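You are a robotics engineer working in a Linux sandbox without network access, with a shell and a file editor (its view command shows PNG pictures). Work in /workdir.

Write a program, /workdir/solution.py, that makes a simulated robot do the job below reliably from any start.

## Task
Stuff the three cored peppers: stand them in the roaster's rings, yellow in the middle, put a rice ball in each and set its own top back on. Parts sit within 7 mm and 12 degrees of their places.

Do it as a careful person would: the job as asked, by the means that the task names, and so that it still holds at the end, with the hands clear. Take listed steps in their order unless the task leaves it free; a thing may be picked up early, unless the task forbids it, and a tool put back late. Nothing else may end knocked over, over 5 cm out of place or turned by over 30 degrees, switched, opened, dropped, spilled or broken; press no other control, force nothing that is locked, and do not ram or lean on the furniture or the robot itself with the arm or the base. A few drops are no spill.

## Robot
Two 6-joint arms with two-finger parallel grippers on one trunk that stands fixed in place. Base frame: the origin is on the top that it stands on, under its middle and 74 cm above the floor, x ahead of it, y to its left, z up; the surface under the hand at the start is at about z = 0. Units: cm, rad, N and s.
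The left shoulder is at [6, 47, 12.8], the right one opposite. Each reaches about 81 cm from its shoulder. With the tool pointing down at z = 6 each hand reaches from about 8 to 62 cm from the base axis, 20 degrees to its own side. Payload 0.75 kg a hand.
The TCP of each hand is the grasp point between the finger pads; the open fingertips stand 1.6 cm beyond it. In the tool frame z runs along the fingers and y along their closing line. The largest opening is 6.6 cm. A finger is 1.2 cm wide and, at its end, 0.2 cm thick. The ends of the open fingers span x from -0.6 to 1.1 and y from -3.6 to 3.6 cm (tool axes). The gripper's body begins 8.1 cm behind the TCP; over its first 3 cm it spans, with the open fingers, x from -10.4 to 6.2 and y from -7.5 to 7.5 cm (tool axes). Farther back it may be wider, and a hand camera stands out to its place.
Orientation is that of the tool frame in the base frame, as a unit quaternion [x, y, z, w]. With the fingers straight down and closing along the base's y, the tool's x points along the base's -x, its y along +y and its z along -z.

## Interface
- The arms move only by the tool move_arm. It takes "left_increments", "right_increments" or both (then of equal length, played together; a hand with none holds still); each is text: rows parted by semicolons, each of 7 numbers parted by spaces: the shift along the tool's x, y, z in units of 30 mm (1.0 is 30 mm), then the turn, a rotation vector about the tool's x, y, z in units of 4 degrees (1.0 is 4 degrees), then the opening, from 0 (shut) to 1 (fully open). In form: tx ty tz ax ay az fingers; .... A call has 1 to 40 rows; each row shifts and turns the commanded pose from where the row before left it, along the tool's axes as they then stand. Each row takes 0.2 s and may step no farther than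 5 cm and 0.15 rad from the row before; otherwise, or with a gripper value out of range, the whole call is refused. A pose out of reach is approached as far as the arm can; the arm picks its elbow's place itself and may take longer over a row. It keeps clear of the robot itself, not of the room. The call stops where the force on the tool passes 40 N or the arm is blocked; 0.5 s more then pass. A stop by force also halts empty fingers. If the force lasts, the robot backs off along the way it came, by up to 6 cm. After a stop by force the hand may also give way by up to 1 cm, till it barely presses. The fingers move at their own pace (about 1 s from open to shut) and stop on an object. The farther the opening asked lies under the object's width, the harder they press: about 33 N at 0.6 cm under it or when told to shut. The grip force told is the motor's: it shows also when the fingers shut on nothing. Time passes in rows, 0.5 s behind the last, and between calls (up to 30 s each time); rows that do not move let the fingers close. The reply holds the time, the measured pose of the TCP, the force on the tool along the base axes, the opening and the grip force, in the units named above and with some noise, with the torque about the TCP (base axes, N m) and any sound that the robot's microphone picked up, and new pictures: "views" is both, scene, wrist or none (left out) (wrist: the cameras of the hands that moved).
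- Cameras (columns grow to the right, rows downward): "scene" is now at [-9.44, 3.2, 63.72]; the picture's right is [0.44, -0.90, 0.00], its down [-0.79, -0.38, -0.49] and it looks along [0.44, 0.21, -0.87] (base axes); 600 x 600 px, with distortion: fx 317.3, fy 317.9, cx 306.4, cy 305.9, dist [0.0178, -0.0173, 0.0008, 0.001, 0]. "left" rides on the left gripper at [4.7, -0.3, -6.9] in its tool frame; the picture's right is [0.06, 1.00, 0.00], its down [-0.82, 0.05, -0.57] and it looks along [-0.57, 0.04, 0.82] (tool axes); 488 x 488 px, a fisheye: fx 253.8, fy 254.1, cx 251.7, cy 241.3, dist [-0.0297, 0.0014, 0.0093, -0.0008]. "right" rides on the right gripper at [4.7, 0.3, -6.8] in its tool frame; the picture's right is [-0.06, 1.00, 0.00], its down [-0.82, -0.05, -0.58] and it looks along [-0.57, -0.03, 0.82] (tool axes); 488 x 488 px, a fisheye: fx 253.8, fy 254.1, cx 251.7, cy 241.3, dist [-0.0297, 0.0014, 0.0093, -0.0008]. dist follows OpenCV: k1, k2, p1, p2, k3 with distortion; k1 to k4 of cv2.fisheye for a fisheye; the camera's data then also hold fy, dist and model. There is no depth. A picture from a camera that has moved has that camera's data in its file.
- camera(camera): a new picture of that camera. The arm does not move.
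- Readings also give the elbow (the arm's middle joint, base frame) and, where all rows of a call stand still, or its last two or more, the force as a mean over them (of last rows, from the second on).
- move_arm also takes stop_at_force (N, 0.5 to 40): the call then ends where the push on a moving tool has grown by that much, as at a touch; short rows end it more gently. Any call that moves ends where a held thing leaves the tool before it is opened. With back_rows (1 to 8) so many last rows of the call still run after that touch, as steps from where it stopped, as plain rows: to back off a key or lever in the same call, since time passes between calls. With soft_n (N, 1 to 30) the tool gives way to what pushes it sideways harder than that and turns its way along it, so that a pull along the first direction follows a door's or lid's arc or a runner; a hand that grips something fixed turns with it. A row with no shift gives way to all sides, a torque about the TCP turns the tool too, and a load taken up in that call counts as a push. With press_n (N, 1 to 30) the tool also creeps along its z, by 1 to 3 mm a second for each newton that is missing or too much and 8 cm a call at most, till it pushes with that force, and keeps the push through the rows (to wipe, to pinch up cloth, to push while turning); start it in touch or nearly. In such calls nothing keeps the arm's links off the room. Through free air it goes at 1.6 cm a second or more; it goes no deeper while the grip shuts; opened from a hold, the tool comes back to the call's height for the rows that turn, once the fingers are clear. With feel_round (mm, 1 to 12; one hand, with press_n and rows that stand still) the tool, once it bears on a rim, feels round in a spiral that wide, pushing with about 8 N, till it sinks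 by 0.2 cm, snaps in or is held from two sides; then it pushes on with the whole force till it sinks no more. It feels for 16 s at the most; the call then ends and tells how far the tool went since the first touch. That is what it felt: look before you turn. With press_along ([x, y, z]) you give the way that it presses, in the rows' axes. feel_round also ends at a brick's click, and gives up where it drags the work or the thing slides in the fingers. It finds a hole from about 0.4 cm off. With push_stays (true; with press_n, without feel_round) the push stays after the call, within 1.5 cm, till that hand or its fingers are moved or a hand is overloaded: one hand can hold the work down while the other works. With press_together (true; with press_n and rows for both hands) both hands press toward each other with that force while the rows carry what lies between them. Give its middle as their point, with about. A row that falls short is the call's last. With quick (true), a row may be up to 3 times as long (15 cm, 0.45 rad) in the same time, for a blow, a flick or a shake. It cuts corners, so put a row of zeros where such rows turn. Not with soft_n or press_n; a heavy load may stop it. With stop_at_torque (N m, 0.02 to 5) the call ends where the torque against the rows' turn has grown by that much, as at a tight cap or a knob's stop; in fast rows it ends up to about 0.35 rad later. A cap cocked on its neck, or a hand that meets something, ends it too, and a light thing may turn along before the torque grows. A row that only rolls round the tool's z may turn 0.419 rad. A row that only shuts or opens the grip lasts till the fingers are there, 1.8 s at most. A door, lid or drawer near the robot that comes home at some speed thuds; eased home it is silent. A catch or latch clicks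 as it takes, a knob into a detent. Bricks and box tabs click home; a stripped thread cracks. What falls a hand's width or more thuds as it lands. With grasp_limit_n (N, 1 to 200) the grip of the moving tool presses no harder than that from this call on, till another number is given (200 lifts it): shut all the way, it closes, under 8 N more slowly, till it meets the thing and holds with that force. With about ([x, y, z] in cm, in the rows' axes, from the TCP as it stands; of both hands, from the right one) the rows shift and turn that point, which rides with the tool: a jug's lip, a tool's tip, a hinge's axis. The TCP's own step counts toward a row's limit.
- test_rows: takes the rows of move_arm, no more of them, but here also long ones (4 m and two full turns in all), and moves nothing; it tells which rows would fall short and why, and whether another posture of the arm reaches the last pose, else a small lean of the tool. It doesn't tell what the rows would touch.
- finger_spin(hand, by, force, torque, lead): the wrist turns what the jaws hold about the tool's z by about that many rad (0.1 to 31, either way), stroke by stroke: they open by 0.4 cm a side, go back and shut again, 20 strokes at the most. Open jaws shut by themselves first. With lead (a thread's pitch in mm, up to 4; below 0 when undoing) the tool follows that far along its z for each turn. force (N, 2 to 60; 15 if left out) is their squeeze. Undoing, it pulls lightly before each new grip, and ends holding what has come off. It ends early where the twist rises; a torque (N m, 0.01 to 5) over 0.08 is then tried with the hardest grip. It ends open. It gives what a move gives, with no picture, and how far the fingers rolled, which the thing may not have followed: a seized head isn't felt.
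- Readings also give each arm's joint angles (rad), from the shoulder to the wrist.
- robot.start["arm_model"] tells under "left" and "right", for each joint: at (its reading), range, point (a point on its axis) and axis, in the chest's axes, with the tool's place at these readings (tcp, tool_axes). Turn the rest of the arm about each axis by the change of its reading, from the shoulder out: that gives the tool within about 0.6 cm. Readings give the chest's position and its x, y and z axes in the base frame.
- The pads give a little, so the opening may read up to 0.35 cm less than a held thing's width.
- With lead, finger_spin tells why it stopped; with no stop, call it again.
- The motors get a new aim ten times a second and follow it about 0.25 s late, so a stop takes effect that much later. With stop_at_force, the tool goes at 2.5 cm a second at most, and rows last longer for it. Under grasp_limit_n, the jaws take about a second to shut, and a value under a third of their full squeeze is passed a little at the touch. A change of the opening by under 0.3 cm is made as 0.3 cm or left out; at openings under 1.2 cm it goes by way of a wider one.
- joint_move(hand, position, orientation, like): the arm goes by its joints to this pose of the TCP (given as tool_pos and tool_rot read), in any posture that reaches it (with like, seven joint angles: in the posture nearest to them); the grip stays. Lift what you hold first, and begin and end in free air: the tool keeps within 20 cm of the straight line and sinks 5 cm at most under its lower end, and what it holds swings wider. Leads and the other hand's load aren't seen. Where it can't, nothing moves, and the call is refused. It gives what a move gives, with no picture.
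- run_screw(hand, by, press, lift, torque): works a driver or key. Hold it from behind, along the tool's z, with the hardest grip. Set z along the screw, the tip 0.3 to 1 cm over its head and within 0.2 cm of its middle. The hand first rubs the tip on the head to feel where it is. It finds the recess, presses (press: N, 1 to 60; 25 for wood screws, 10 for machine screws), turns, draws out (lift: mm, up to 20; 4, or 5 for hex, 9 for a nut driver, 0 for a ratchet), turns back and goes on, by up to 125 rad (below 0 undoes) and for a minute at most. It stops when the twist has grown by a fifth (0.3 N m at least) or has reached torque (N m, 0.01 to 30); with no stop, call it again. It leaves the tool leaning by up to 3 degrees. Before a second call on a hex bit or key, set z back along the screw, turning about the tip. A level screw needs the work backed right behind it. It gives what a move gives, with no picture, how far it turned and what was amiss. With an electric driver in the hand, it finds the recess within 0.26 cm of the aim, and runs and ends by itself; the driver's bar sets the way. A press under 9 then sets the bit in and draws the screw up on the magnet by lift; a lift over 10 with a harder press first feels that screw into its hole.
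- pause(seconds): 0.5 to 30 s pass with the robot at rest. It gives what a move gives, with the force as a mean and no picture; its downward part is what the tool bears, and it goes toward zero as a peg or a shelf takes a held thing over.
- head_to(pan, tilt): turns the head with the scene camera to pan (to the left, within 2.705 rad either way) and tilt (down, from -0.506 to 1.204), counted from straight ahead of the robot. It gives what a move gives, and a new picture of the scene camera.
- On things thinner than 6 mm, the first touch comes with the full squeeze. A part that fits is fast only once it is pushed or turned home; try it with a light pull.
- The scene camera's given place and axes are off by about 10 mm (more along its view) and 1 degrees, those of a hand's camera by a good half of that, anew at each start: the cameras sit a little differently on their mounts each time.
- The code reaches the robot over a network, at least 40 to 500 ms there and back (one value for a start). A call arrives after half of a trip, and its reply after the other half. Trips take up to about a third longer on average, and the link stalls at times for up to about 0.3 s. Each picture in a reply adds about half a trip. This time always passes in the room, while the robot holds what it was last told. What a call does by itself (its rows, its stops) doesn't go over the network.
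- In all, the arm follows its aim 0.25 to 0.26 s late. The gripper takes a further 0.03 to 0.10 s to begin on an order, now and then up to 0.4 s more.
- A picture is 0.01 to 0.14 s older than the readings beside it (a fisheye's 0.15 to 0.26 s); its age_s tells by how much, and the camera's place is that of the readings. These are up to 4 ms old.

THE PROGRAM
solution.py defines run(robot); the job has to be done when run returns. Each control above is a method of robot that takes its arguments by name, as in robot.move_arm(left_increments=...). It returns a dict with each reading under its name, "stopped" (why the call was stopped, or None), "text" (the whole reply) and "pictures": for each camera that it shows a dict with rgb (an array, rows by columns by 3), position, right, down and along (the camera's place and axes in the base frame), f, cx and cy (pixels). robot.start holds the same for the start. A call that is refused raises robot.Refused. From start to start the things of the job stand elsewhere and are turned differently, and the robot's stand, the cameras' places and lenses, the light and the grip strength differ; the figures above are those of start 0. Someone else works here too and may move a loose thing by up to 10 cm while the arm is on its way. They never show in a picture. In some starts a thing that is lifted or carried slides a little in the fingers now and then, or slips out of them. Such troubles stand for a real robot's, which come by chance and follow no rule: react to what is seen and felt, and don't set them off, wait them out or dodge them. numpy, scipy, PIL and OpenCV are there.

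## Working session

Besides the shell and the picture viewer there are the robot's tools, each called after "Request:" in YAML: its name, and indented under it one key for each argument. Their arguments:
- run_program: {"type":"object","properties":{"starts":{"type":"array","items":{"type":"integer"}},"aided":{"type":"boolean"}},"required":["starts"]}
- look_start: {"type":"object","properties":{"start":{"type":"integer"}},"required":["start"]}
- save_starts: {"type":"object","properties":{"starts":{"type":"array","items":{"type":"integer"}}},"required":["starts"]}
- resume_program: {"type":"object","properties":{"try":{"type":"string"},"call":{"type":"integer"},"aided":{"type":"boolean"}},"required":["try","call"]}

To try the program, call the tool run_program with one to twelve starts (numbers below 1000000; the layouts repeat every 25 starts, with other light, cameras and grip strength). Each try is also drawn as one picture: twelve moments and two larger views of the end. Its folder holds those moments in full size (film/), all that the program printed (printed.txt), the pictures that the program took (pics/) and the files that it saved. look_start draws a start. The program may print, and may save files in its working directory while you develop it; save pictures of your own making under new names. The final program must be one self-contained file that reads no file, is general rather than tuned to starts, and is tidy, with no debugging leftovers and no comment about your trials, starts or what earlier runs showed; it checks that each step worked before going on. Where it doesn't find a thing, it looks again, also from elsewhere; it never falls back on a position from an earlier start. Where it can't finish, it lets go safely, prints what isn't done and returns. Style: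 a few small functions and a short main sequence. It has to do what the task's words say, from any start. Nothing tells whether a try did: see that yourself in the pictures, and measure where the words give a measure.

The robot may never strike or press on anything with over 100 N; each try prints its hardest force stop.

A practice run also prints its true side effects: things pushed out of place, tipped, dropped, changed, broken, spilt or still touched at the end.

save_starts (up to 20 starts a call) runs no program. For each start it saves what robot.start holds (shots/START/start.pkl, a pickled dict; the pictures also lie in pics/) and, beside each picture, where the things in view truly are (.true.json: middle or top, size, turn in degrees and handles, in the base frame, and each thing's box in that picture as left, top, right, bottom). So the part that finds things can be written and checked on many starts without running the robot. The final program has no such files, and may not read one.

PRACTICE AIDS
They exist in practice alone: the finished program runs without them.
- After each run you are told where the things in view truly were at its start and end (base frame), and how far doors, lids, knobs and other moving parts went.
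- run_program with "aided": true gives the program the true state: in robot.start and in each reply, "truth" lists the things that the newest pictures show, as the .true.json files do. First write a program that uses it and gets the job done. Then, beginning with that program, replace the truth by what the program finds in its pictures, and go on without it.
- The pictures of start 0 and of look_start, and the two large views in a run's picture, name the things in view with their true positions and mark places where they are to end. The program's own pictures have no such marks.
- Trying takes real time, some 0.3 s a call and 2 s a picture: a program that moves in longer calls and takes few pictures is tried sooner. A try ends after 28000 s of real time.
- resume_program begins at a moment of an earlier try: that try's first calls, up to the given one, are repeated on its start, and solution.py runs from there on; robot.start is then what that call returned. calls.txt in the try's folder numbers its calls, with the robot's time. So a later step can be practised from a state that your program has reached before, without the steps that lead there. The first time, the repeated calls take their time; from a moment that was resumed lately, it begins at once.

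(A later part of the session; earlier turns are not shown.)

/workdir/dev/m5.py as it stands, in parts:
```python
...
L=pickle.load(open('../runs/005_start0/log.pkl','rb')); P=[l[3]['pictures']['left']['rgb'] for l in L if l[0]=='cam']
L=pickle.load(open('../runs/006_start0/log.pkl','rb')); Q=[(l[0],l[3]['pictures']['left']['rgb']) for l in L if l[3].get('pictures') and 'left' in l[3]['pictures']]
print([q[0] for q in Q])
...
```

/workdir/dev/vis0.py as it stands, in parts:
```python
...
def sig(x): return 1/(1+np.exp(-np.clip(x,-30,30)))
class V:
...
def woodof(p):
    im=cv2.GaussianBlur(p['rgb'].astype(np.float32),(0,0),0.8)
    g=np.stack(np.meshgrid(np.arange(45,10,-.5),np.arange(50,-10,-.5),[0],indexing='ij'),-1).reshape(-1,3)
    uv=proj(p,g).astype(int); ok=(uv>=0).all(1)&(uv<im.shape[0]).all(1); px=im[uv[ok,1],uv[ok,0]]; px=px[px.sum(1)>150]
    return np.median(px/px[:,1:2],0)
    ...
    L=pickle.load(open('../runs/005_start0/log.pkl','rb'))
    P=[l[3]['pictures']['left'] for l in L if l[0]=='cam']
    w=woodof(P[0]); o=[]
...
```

Request:
run_program:
  starts: [3,5,6,12,14,16,17,19,24]
  aided: true

```text
start 3: the program ran to its end; ended at 90 s after 29 calls; force stops 0; side effects: none; picture: runs/009_start3/film.png
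truly, at the start (base frame, cm): pepper roaster middle [22.2, 15.5, 1.6], turned -168.0 degrees; cored red pepper middle [43.4, 27.7, 2.8], turned 131.0 degrees; rice ball middle [25.5, -1.5, 2.3], turned -96.0 degrees; red pepper top middle [53.5, 47.0, 2.5], turned -118.0 degrees; cored yellow pepper middle [21.7, 32.6, 2.8], turned -105.0 degrees; rice ball middle [32.6, -1.2, 2.3], turned -26.0 degrees; yellow pepper top middle [22.7, 46.6, 2.6], turned -5.0 degrees; cored green pepper middle [15.6, 58.3, 2.8], turned -155.0 degrees; rice ball middle [39.5, -2.9, 2.3], turned 44.0 degrees; green pepper top middle [29.7, 36.9, 2.7], turned 92.0 degrees; freezer caddy middle [35.8, -47.1, 1.1], turned -90.0 degrees; leaflet middle [63.2, -47.1, 13.3], turned -90.0 degrees; orange pepper wedge middle [37.3, -28.6, 2.3], turned 70.0 degrees; mixed pepper tub middle [43.3, -65.6, 2.7], turned -90.0 degrees; green pepper wedge middle [45.1, -28.2, 2.3], turned -120.0 degrees; green pepper wedge middle [29.8, -28.4, 2.3], turned -75.0 degrees
truly, at the end (base frame, cm): pepper roaster middle [22.2, 15.5, 1.6], turned -168.0 degrees; cored red pepper middle [43.4, 27.7, 2.8], turned 131.0 degrees; rice ball middle [25.5, -1.5, 2.3], turned -96.0 degrees; red pepper top middle [53.5, 47.0, 2.5], turned -118.0 degrees; cored yellow pepper middle [21.7, 32.6, 2.8], turned -105.0 degrees; rice ball middle [32.6, -1.2, 2.3], turned -26.0 degrees; yellow pepper top middle [22.7, 46.6, 2.6], turned -5.0 degrees; cored green pepper middle [15.6, 58.3, 2.8], turned -155.0 degrees; rice ball middle [39.5, -2.9, 2.3], turned 44.0 degrees; green pepper top middle [29.7, 36.9, 2.7], turned 92.0 degrees; oblong plate middle [32.6, -1.7, 0.6], turned -96.0 degrees; freezer caddy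 middle [35.8, -47.1, 1.1], turned -90.0 degrees; green pepper wedge middle [29.8, -28.4, 2.3], turned -75.0 degrees; orange pepper wedge middle [37.3, -28.6, 2.3], turned 70.0 degrees; green pepper wedge middle [45.1, -28.2, 2.3], turned -120.0 degrees; small white chopping board middle [37.3, -24.6, 0.5], turned -90.0 degrees

start 5: the program ran to its end; ended at 91 s after 29 calls; force stops 0; side effects: none; picture: runs/009_start5/film.png
truly, at the start (base frame, cm): pepper roaster middle [39.0, 14.6, 1.6], turned -68.0 degrees; cored red pepper middle [48.1, 39.3, 3.8], turned 84.0 degrees; rice ball middle [32.8, -9.3, 2.3], turned -84.0 degrees; red pepper top middle [29.4, 46.6, 3.0], turned 41.0 degrees; cored yellow pepper middle [19.7, 20.2, 2.8], turned -8.0 degrees; rice ball middle [39.7, -7.6, 2.3], turned -14.0 degrees; yellow pepper top middle [15.1, 31.2, 2.0], turned 144.0 degrees; cored green pepper middle [42.9, 46.9, 3.8], turned 175.0 degrees; rice ball middle [46.8, -7.9, 2.3], turned 56.0 degrees; green pepper top middle [64.8, 49.0, 2.0], turned -20.0 degrees; oblong plate middle [39.7, -8.1, 0.6], turned -84.0 degrees; red pepper wedge middle [30.0, -25.8, 2.3], turned -110.0 degrees; green pepper wedge middle [37.4, -25.6, 2.3], turned 110.0 degrees; yellow pepper wedge middle [44.9, -25.8, 2.3], turned -65.0 degrees; bamboo chopping board middle [38.3, 46.0, 0.5], turned -89.0 degrees; small white chopping board middle [37.3, -29.6, 0.5], turned -90.0 degrees
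truly, at the end (base frame, cm): pepper roaster middle [39.0, 14.6, 1.6], turned -68.0 degrees; cored red pepper middle [48.1, 39.3, 3.8], turned 84.0 degrees; rice ball middle [32.8, -9.3, 2.3], turned -84.0 degrees; red pepper top middle [29.4, 46.6, 3.0], turned 41.0 degrees; cored yellow pepper middle [19.7, 20.2, 2.8], turned -8.0 degrees; rice ball middle [39.7, -7.6, 2.3], turned -14.0 degrees; yellow pepper top middle [15.1, 31.2, 2.0], turned 144.0 degrees; cored green pepper middle [42.9, 46.9, 3.8], turned 175.0 degrees; rice ball middle [46.8, -7.9, 2.3], turned 56.0 degrees; green pepper top middle [64.8, 49.0, 2.0], turned -20.0 degrees; green pepper wedge middle [29.7, -33.4, 2.3], turned -75.0 degrees; orange pepper wedge middle [37.2, -33.6, 2.3], turned 70.0 degrees; freezer caddy middle [35.8, -52.1, 1.1], turned -90.0 degrees; oblong plate middle [39.7, -8.1, 0.6], turned -84.0 degrees; green pepper wedge middle [45.1, -33.2, 2.3], turned -120.0 degrees; small white chopping board middle [37.3, -29.6, 0.5], turned -90.0 degrees

start 6: the program ran to its end; ended at 94 s after 29 calls; force stops 0; side effects: none; picture: runs/009_start6/film.png
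truly, at the start (base frame, cm): pepper roaster middle [34.7, 10.9, 1.6], turned -170.0 degrees; cored red pepper middle [56.5, 43.4, 2.7], turned -69.0 degrees; rice ball middle [17.2, -8.9, 2.3], turned -78.0 degrees; red pepper top middle [42.0, 24.5, 2.0], turned 126.0 degrees; cored yellow pepper middle [31.9, 40.6, 3.8], turned 171.0 degrees; rice ball middle [23.8, -6.5, 2.3], turned -8.0 degrees; yellow pepper top middle [12.9, 19.5, 2.0], turned -93.0 degrees; cored green pepper middle [31.2, 24.4, 2.8], turned 146.0 degrees; rice ball middle [30.9, -6.0, 2.3], turned 62.0 degrees; green pepper top middle [38.0, 54.5, 2.5], turned -135.0 degrees; oblong plate middle [24.0, -6.9, 0.6], turned -78.0 degrees; bamboo chopping board middle [36.6, 42.7, 0.5], turned -89.0 degrees; green pepper wedge middle [37.4, -25.6, 2.3], turned 110.0 degrees; red pepper wedge middle [30.0, -25.8, 2.3], turned -110.0 degrees; yellow pepper wedge middle [44.9, -25.8, 2.3], turned -65.0 degrees; leaflet middle [60.6, 8.8, 13.3], turned -90.0 degrees
truly, at the end (base frame, cm): pepper roaster middle [34.7, 10.9, 1.6], turned -170.0 degrees; cored red pepper middle [56.5, 43.4, 2.7], turned -69.0 degrees; rice ball middle [17.2, -8.9, 2.3], turned -78.0 degrees; red pepper top middle [42.0, 24.5, 2.0], turned 126.0 degrees; cored yellow pepper middle [31.9, 40.6, 3.8], turned 171.0 degrees; rice ball middle [23.8, -6.5, 2.3], turned -8.0 degrees; yellow pepper top middle [12.9, 19.5, 2.0], turned -93.0 degrees; cored green pepper middle [31.2, 24.4, 2.8], turned 146.0 degrees; rice ball middle [30.9, -6.0, 2.3], turned 62.0 degrees; green pepper top middle [38.0, 54.5, 2.5], turned -135.0 degrees; green pepper wedge middle [29.7, -33.4, 2.3], turned -75.0 degrees; oblong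 plate middle [24.0, -6.9, 0.6], turned -78.0 degrees; orange pepper wedge middle [37.2, -33.6, 2.3], turned 70.0 degrees; freezer caddy middle [35.8, -52.1, 1.1], turned -90.0 degrees; green pepper wedge middle [45.1, -33.2, 2.3], turned -120.0 degrees; red pepper wedge middle [30.0, -25.8, 2.3], turned -110.0 degrees

start 12: the program ran to its end; ended at 90 s after 29 calls; force stops 0; side effects: none; picture: runs/009_start12/film.png
truly, at the start (base frame, cm): pepper roaster middle [35.8, 28.5, 1.6], turned -12.0 degrees; cored red pepper middle [47.8, 68.5, 2.8], turned -41.0 degrees; rice ball middle [20.7, 9.2, 2.3], turned -120.0 degrees; red pepper top middle [19.0, 57.4, 3.0], turned 21.0 degrees; cored yellow pepper middle [20.4, 42.7, 2.8], turned -174.0 degrees; rice ball middle [27.3, 6.6, 2.3], turned -50.0 degrees; yellow pepper top middle [40.8, 43.1, 2.0], turned 150.0 degrees; cored green pepper middle [58.2, 59.9, 2.8], turned 4.0 degrees; rice ball middle [32.8, 2.2, 2.3], turned 20.0 degrees; green pepper top middle [40.3, 53.3, 3.0], turned -95.0 degrees; mixed pepper tub middle [43.3, -55.6, 2.7], turned -90.0 degrees; freezer caddy middle [35.8, -37.1, 1.1], turned -90.0 degrees; green pepper tub middle [29.8, -55.6, 2.7], turned -90.0 degrees; leaflet middle [63.2, -37.1, 13.3], turned -90.0 degrees; orange pepper wedge middle [37.3, -18.6, 2.3], turned 70.0 degrees; green pepper wedge middle [45.1, -18.2, 2.3], turned -120.0 degrees
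truly, at the end (base frame, cm): pepper roaster middle [35.8, 28.5, 1.6], turned -12.0 degrees; cored red pepper middle [47.8, 68.5, 2.8], turned -41.0 degrees; rice ball middle [20.7, 9.2, 2.3], turned -120.0 degrees; red pepper top middle [19.0, 57.4, 3.0], turned 21.0 degrees; cored yellow pepper middle [20.4, 42.7, 2.8], turned -174.0 degrees; rice ball middle [27.3, 6.6, 2.3], turned -50.0 degrees; yellow pepper top middle [40.8, 43.1, 2.0], turned 150.0 degrees; cored green pepper middle [58.2, 59.9, 2.8], turned 4.0 degrees; rice ball middle [32.8, 2.2, 2.3], turned 20.0 degrees; green pepper top middle [40.3, 53.3, 3.0], turned -95.0 degrees; oblong plate middle [27.0, 6.1, 0.6], turned -120.0 degrees; freezer caddy middle [35.8, -37.1, 1.1], turned -90.0 degrees; red pepper wedge middle [30.0, -10.8, 2.3], turned -110.0 degrees; green pepper wedge middle [37.4, -10.6, 2.3], turned 110.0 degrees; green pepper tub middle [29.8, -55.6, 2.7], turned -90.0 degrees; mixed pepper tub middle [43.3, -55.6, 2.7], turned -90.0 degrees

start 14: the program ran to its end; ended at 92 s after 29 calls; force stops 0; side effects: none; picture: runs/009_start14/film.png
truly, at the start (base frame, cm): pepper roaster middle [25.2, 19.4, 1.6], turned -6.0 degrees; cored red pepper middle [29.8, 61.6, 2.6], turned -96.0 degrees; rice ball middle [26.2, -7.1, 2.3], turned -80.0 degrees; red pepper top middle [19.2, 45.0, 2.6], turned -79.0 degrees; cored yellow pepper middle [46.3, 23.9, 2.8], turned 49.0 degrees; rice ball middle [32.9, -5.0, 2.3], turned -10.0 degrees; yellow pepper top middle [19.3, 32.9, 2.0], turned 88.0 degrees; cored green pepper middle [44.9, 41.6, 3.8], turned -164.0 degrees; rice ball middle [39.9, -4.8, 2.3], turned 60.0 degrees; green pepper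 top middle [45.9, 54.3, 3.0], turned 19.0 degrees; oblong plate middle [33.0, -5.5, 0.6], turned -80.0 degrees; red pepper wedge middle [30.0, -20.8, 2.3], turned -110.0 degrees; bamboo chopping board middle [34.3, 48.6, 0.5], turned -83.0 degrees; green pepper wedge middle [37.4, -20.6, 2.3], turned 110.0 degrees; yellow pepper wedge middle [44.9, -20.8, 2.3], turned -65.0 degrees; small white chopping board middle [37.3, -24.6, 0.5], turned -90.0 degrees
truly, at the end (base frame, cm): pepper roaster middle [25.2, 19.4, 1.6], turned -6.0 degrees; cored red pepper middle [29.8, 61.6, 2.6], turned -96.0 degrees; rice ball middle [26.2, -7.1, 2.3], turned -80.0 degrees; red pepper top middle [19.2, 45.0, 2.6], turned -79.0 degrees; cored yellow pepper middle [46.3, 23.9, 2.8], turned 49.0 degrees; rice ball middle [32.9, -5.0, 2.3], turned -10.0 degrees; yellow pepper top middle [19.3, 32.9, 2.0], turned 88.0 degrees; cored green pepper middle [44.9, 41.6, 3.8], turned -164.0 degrees; rice ball middle [39.9, -4.8, 2.3], turned 60.0 degrees; green pepper top middle [45.9, 54.3, 3.0], turned 19.0 degrees; oblong plate middle [33.0, -5.5, 0.6], turned -80.0 degrees; freezer caddy middle [35.8, -47.1, 1.1], turned -90.0 degrees; green pepper wedge middle [29.7, -28.4, 2.3], turned -75.0 degrees; orange pepper wedge middle [37.3, -28.6, 2.3], turned 70.0 degrees; green pepper wedge middle [45.1, -28.2, 2.3], turned -120.0 degrees; small white chopping board middle [37.3, -24.6, 0.5], turned -90.0 degrees

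start 16: the program ran to its end; ended at 94 s after 29 calls; force stops 0; side effects: none; picture: runs/009_start16/film.png
truly, at the start (base frame, cm): pepper roaster middle [15.6, 19.6, 1.6], turned 16.0 degrees; cored red pepper middle [40.0, 30.9, 2.8], turned -74.0 degrees; rice ball middle [20.5, -0.5, 2.3], turned -80.0 degrees; red pepper top middle [16.3, 56.9, 2.5], turned 74.0 degrees; cored yellow pepper middle [35.9, 16.6, 2.8], turned 161.0 degrees; rice ball middle [27.2, 1.7, 2.3], turned -10.0 degrees; yellow pepper top middle [22.2, 44.4, 3.0], turned 129.0 degrees; cored green pepper middle [7.9, 62.2, 2.8], turned -156.0 degrees; rice ball middle [34.3, 2.0, 2.3], turned 60.0 degrees; green pepper top middle [41.0, 54.7, 3.0], turned 86.0 degrees; leaflet middle [58.2, -42.1, 13.3], turned -90.0 degrees; freezer caddy middle [30.8, -42.1, 1.1], turned -90.0 degrees; mixed pepper tub middle [38.3, -60.6, 2.7], turned -90.0 degrees; bamboo chopping board middle [31.9, 50.7, 0.5], turned -94.0 degrees; green pepper tub middle [24.8, -60.6, 2.7], turned -90.0 degrees; green pepper wedge middle [40.1, -23.2, 2.3], turned -120.0 degrees
truly, at the end (base frame, cm): pepper roaster middle [15.6, 19.6, 1.6], turned 16.0 degrees; cored red pepper middle [40.0, 30.9, 2.8], turned -74.0 degrees; rice ball middle [20.5, -0.5, 2.3], turned -80.0 degrees; red pepper top middle [16.3, 56.9, 2.5], turned 74.0 degrees; cored yellow pepper middle [35.9, 16.6, 2.8], turned 161.0 degrees; rice ball middle [27.2, 1.7, 2.3], turned -10.0 degrees; yellow pepper top middle [22.2, 44.4, 3.0], turned 129.0 degrees; cored green pepper middle [7.9, 62.2, 2.8], turned -156.0 degrees; rice ball middle [34.3, 2.0, 2.3], turned 60.0 degrees; green pepper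 top middle [41.0, 54.7, 3.0], turned 86.0 degrees; oblong plate middle [27.3, 1.2, 0.6], turned -80.0 degrees; freezer caddy middle [30.8, -42.1, 1.1], turned -90.0 degrees; orange pepper wedge middle [32.3, -23.6, 2.3], turned 70.0 degrees; green pepper wedge middle [32.4, -15.6, 2.3], turned 110.0 degrees; red pepper wedge middle [25.0, -15.8, 2.3], turned -110.0 degrees; green pepper wedge middle [24.8, -23.4, 2.3], turned -75.0 degrees

start 17: the program ran to its end; ended at 93 s after 29 calls; force stops 0; side effects: none; picture: runs/009_start17/film.png
truly, at the start (base frame, cm): pepper roaster middle [40.3, 15.2, 1.6], turned -74.0 degrees; cored red pepper middle [65.8, 41.4, 2.8], turned -30.0 degrees; rice ball middle [21.5, -8.5, 2.3], turned -102.0 degrees; red pepper top middle [23.1, 46.5, 2.7], turned -107.0 degrees; cored yellow pepper middle [24.3, 6.8, 2.8], turned 28.0 degrees; rice ball middle [28.5, -9.0, 2.3], turned -32.0 degrees; yellow pepper top middle [18.8, 32.9, 2.0], turned 129.0 degrees; cored green pepper middle [30.4, 55.0, 2.8], turned -82.0 degrees; rice ball middle [35.1, -11.5, 2.3], turned 38.0 degrees; green pepper top middle [42.4, 46.1, 3.0], turned 172.0 degrees; oblong plate middle [28.4, -9.5, 0.6], turned -102.0 degrees; bamboo chopping board middle [37.8, 42.1, 0.5], turned -90.0 degrees; leaflet middle [63.2, 13.9, 13.3], turned -90.0 degrees; red pepper wedge middle [30.0, -25.8, 2.3], turned -110.0 degrees; green pepper wedge middle [37.4, -25.6, 2.3], turned 110.0 degrees; yellow pepper wedge middle [44.9, -25.8, 2.3], turned -65.0 degrees
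truly, at the end (base frame, cm): pepper roaster middle [40.3, 15.2, 1.6], turned -74.0 degrees; cored red pepper middle [65.8, 41.4, 2.8], turned -30.0 degrees; rice ball middle [21.5, -8.5, 2.3], turned -102.0 degrees; red pepper top middle [23.1, 46.5, 2.7], turned -107.0 degrees; cored yellow pepper middle [24.3, 6.8, 2.8], turned 28.0 degrees; rice ball middle [28.5, -9.0, 2.3], turned -32.0 degrees; yellow pepper top middle [18.8, 32.9, 2.0], turned 129.0 degrees; cored green pepper middle [30.4, 55.0, 2.8], turned -82.0 degrees; rice ball middle [35.1, -11.5, 2.3], turned 38.0 degrees; green pepper top middle [42.4, 46.1, 3.0], turned 172.0 degrees; green pepper wedge middle [29.7, -33.4, 2.3], turned -75.0 degrees; orange pepper wedge middle [37.2, -33.6, 2.3], turned 70.0 degrees; oblong plate middle [28.4, -9.5, 0.6], turned -102.0 degrees; freezer caddy middle [35.8, -52.1, 1.1], turned -90.0 degrees; green pepper wedge middle [45.1, -33.2, 2.3], turned -120.0 degrees; small white chopping board middle [37.3, -29.6, 0.5], turned -90.0 degrees

start 19: the program ran to its end; ended at 89 s after 29 calls; force stops 0; side effects: none; picture: runs/009_start19/film.png
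truly, at the start (base frame, cm): pepper roaster middle [23.0, 21.0, 1.6], turned -122.0 degrees; cored red pepper middle [46.6, 42.6, 3.8], turned -90.0 degrees; rice ball middle [26.6, -3.4, 2.3], turned -114.0 degrees; red pepper top middle [24.5, 58.6, 2.5], turned 45.0 degrees; cored yellow pepper middle [20.2, 46.8, 2.8], turned -164.0 degrees; rice ball middle [33.4, -5.3, 2.3], turned -44.0 degrees; yellow pepper top middle [41.9, 50.6, 3.0], turned -123.0 degrees; cored green pepper middle [57.7, 54.0, 2.7], turned 109.0 degrees; rice ball middle [39.3, -9.2, 2.3], turned 26.0 degrees; green pepper top middle [41.6, 21.6, 2.0], turned -178.0 degrees; freezer caddy middle [35.8, -47.1, 1.1], turned -90.0 degrees; leaflet middle [63.2, -47.1, 13.3], turned -90.0 degrees; orange pepper wedge middle [37.3, -28.6, 2.3], turned 70.0 degrees; mixed pepper tub middle [43.3, -65.6, 2.7], turned -90.0 degrees; green pepper wedge middle [45.1, -28.2, 2.3], turned -120.0 degrees; green pepper wedge middle [29.8, -28.4, 2.3], turned -75.0 degrees
truly, at the end (base frame, cm): pepper roaster middle [23.0, 21.0, 1.6], turned -122.0 degrees; cored red pepper middle [46.6, 42.6, 3.8], turned -90.0 degrees; rice ball middle [26.6, -3.4, 2.3], turned -114.0 degrees; red pepper top middle [24.5, 58.6, 2.5], turned 45.0 degrees; cored yellow pepper middle [20.2, 46.8, 2.8], turned -164.0 degrees; rice ball middle [33.4, -5.3, 2.3], turned -44.0 degrees; yellow pepper top middle [41.9, 50.6, 3.0], turned -123.0 degrees; cored green pepper middle [57.7, 54.0, 2.7], turned 109.0 degrees; rice ball middle [39.3, -9.2, 2.3], turned 26.0 degrees; green pepper top middle [41.6, 21.6, 2.0], turned -178.0 degrees; oblong plate middle [33.2, -5.8, 0.6], turned -114.0 degrees; freezer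 caddy middle [35.8, -47.1, 1.1], turned -90.0 degrees; green pepper wedge middle [29.8, -28.4, 2.3], turned -75.0 degrees; orange pepper wedge middle [37.3, -28.6, 2.3], turned 70.0 degrees; green pepper wedge middle [45.1, -28.2, 2.3], turned -120.0 degrees; small white chopping board middle [37.3, -24.6, 0.5], turned -90.0 degrees

start 24: the program ran to its end; ended at 89 s after 29 calls; force stops 0; side effects: none; picture: runs/009_start24/film.png
truly, at the start (base frame, cm): pepper roaster middle [31.5, 15.9, 1.6], turned -89.0 degrees; cored red pepper middle [14.4, 27.2, 2.8], turned -179.0 degrees; rice ball middle [19.3, -7.7, 2.3], turned -112.0 degrees; red pepper top middle [25.0, 52.9, 3.0], turned 158.0 degrees; cored yellow pepper middle [1.6, 28.9, 2.8], turned 43.0 degrees; rice ball middle [26.2, -9.4, 2.3], turned -42.0 degrees; yellow pepper top middle [36.8, 50.7, 3.0], turned 0.0 degrees; cored green pepper middle [43.0, 22.8, 2.8], turned 113.0 degrees; rice ball middle [32.3, -12.9, 2.3], turned 28.0 degrees; green pepper top middle [38.4, 39.2, 3.0], turned -159.0 degrees; leaflet middle [58.2, -52.1, 13.3], turned -90.0 degrees; freezer caddy middle [30.8, -52.1, 1.1], turned -90.0 degrees; green pepper wedge middle [40.1, -33.2, 2.3], turned -120.0 degrees; orange pepper wedge middle [32.3, -33.6, 2.3], turned 70.0 degrees; bamboo chopping board middle [36.8, 46.1, 0.5], turned -90.0 degrees; green pepper wedge middle [24.8, -33.4, 2.3], turned -75.0 degrees
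truly, at the end (base frame, cm): pepper roaster middle [31.5, 15.9, 1.6], turned -89.0 degrees; cored red pepper middle [14.4, 27.2, 2.8], turned -179.0 degrees; rice ball middle [19.3, -7.7, 2.3], turned -112.0 degrees; red pepper top middle [25.0, 52.9, 3.0], turned 158.0 degrees; cored yellow pepper middle [1.6, 28.9, 2.8], turned 43.0 degrees; rice ball middle [26.2, -9.4, 2.3], turned -42.0 degrees; yellow pepper top middle [36.8, 50.7, 3.0], turned 0.0 degrees; cored green pepper middle [43.0, 22.8, 2.8], turned 113.0 degrees; rice ball middle [32.3, -12.9, 2.3], turned 28.0 degrees; green pepper top middle [38.4, 39.2, 3.0], turned -159.0 degrees; orange pepper wedge middle [32.3, -33.6, 2.3], turned 70.0 degrees; green pepper wedge middle [24.8, -33.4, 2.3], turned -75.0 degrees; green pepper wedge middle [40.1, -33.2, 2.3], turned -120.0 degrees; oblong plate middle [26.0, -9.8, 0.6], turned -112.0 degrees; freezer caddy middle [30.8, -52.1, 1.1], turned -90.0 degrees; small white chopping board middle [32.3, -29.6, 0.5], turned -90.0 degrees
```

```bash
cd /workdir/dev
cat > m6.py <<'E'
import pickle,cv2,numpy as np,sys
from vis0 import *
def feats(p,w):
    n=p['rgb'].astype(np.float32)/np.float32(w); g=np.log(cv2.GaussianBlur(n.mean(2),(0,0),.6)+12)
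    k=cv2.getStructuringElement(cv2.MORPH_ELLIPSE,(7,7))
    rough=cv2.morphologyEx(g,cv2.MORPH_CLOSE,k)-cv2.morphologyEx(g,cv2.MORPH_OPEN,k)
    rough=cv2.morphologyEx(rough,cv2.MORPH_OPEN,np.ones((3,3)))
    v=V(p,w); b=cv2.GaussianBlur(n,(0,0),1.5); l=np.log(b+2)
    return rough,l[...,0]-l[...,1],l[...,2]-l[...,1]
o=[]
L=pickle.load(open('../runs/006_start0/log.pkl','rb')); Q={l[0]:l[3]['pictures']['left'] for l in L if l[3].get('pictures') and 'left' in l[3]['pictures']}
P=[(Q[k],woodof(Q['pre'])) for k in('atball','ballover','balldone')]
for s,i in((3,7),(5,8)):
    L=pickle.load(open(f'../runs/009_start{s}/log.pkl','rb')); H=[l[1]['pictures']['left'] for l in L if l[0]=='hand']; P.append((H[i],woodof(H[0])))
for p,w in P:
    r,u,v=feats(p,w); G=lambda a:np.repeat(a.clip(0,255)[...,None],3,2)
    o.append(np.vstack([x[60:330,70:440] for x in [p['rgb'][...,::-1],G(r*400),G(u*250+128),G(v*250+128)]]))
cv2.imwrite('t.png',np.hstack(o).astype(np.uint8))
E
python m6.py
```

```text
(no output)
```

View /workdir/dev/t.png

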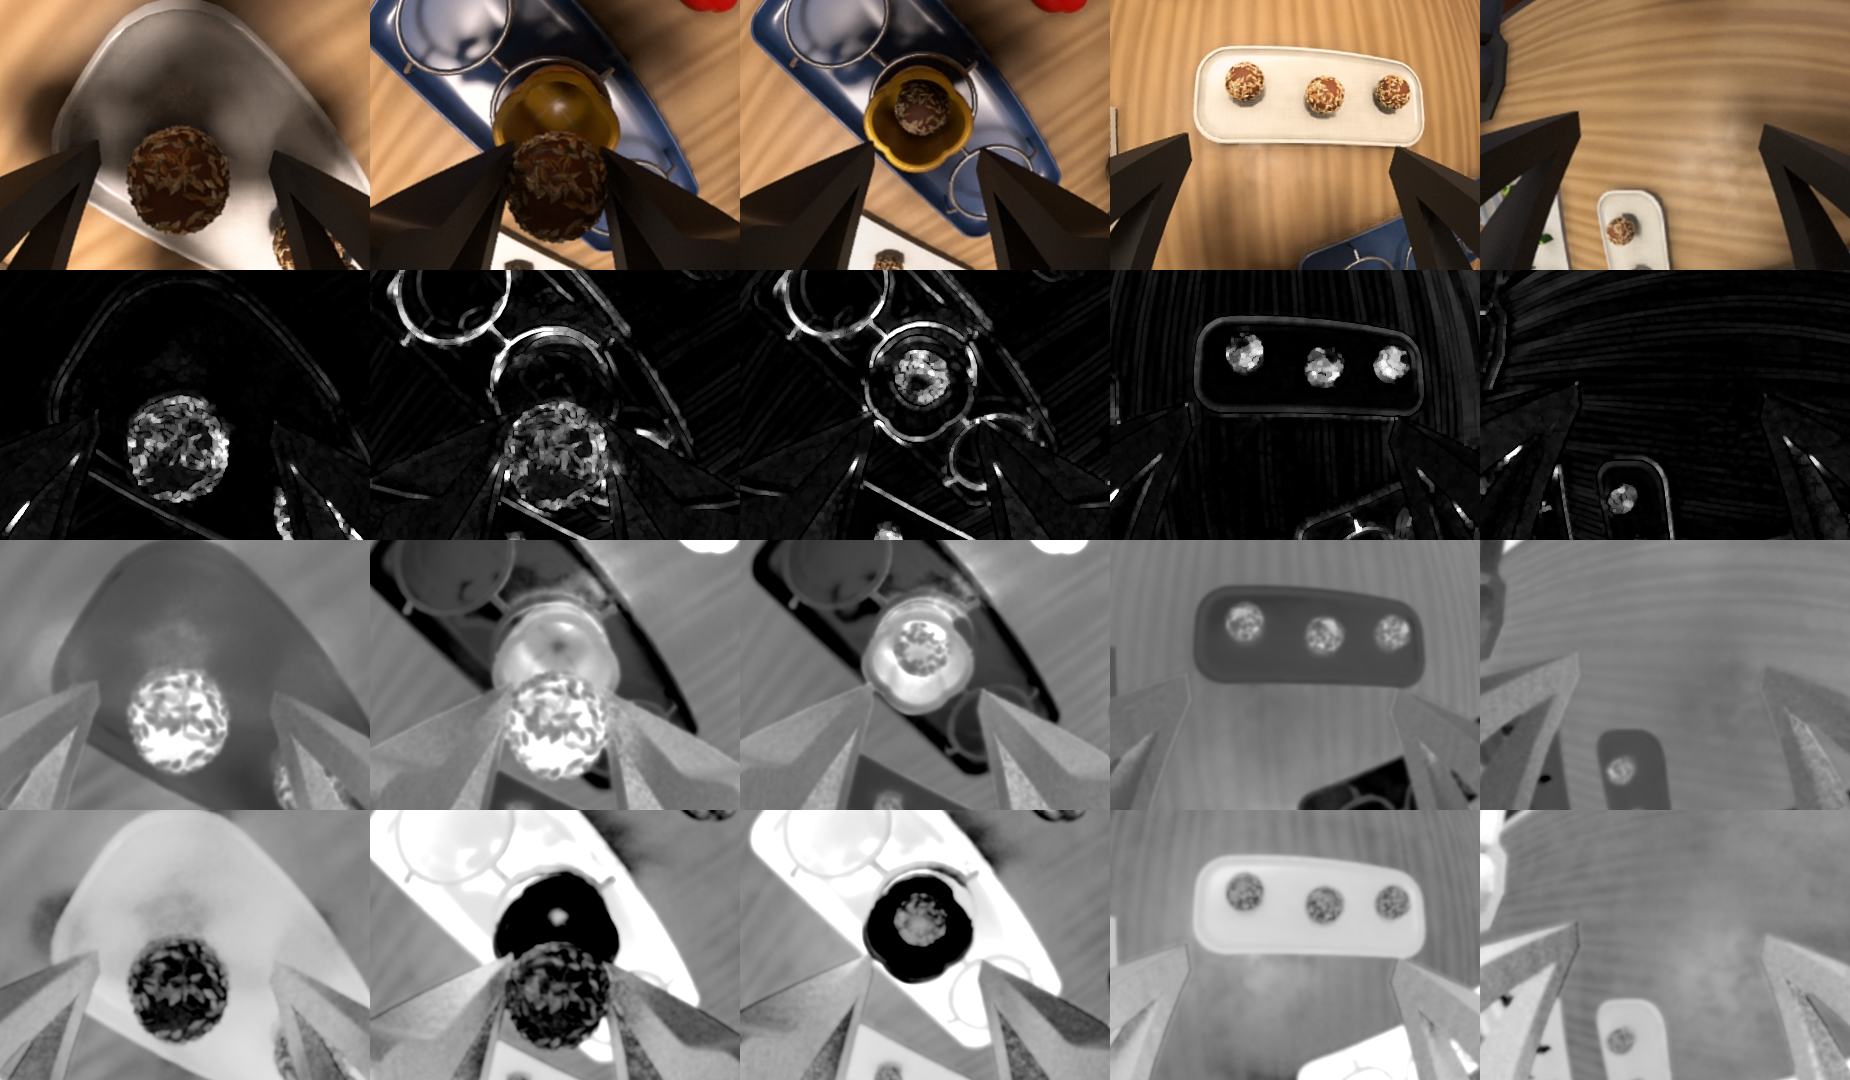

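```bash
cd /workdir/dev; cat > m6.py <<'E'
import pickle,cv2,numpy as np,sys
from vis0 import *
def feats(p,w):
    n=cv2.GaussianBlur(p['rgb'].astype(np.float32),(0,0),.7)/np.float32(w); g=np.log(n.mean(2)+12)
    l=np.log(n+2); u,v=l[...,0]-l[...,1],l[...,2]-l[...,1]
    K=[np.ones((1,9),np.uint8),np.ones((9,1),np.uint8),np.eye(7,dtype=np.uint8),np.eye(7,dtype=np.uint8)[::-1].copy()]
    r=np.min([cv2.morphologyEx(g,cv2.MORPH_CLOSE,k)-cv2.morphologyEx(g,cv2.MORPH_OPEN,k) for k in K],0)
    gate=sig((.2-(v-u))/.05)*sig((u+.2)/.04)
    m=sig((r-.075)/.015)*gate
    k=cv2.getStructuringElement(cv2.MORPH_ELLIPSE,(11,11))
    c=cv2.morphologyEx(cv2.morphologyEx(cv2.medianBlur(m,3),cv2.MORPH_CLOSE,k),cv2.MORPH_OPEN,k[1:-1,1:-1][::1,::1])
    return r,c
o=[]
L=pickle.load(open('../runs/006_start0/log.pkl','rb')); Q={l[0]:l[3]['pictures']['left'] for l in L if l[3].get('pictures') and 'left' in l[3]['pictures']}
P=[(Q[k],woodof(Q['pre'])) for k in('atball','ballover','balldone')]
for s,i in((3,7),(5,7),(6,6),(14,7),(16,7),(17,7),(24,7)):
    L=pickle.load(open(f'../runs/009_start{s}/log.pkl','rb')); H=[l[1]['pictures']['left'] for l in L if l[0]=='hand']; P.append((H[i],woodof(H[0])))
for p,w in P:
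    r,c=feats(p,w); G=lambda a:np.repeat(a.clip(0,255)[...,None],3,2)
    o.append(np.vstack([x[60:330,70:440] for x in [p['rgb'][...,::-1],G(c*255)]]))
cv2.imwrite('t.png',cv2.resize(np.vstack([np.hstack(o[:5]),np.hstack(o[5:])]).astype(np.uint8),None,fx=.8,fy=.8,interpolation=cv2.INTER_AREA))
E
python m6.py
```

```text
(no output)
```

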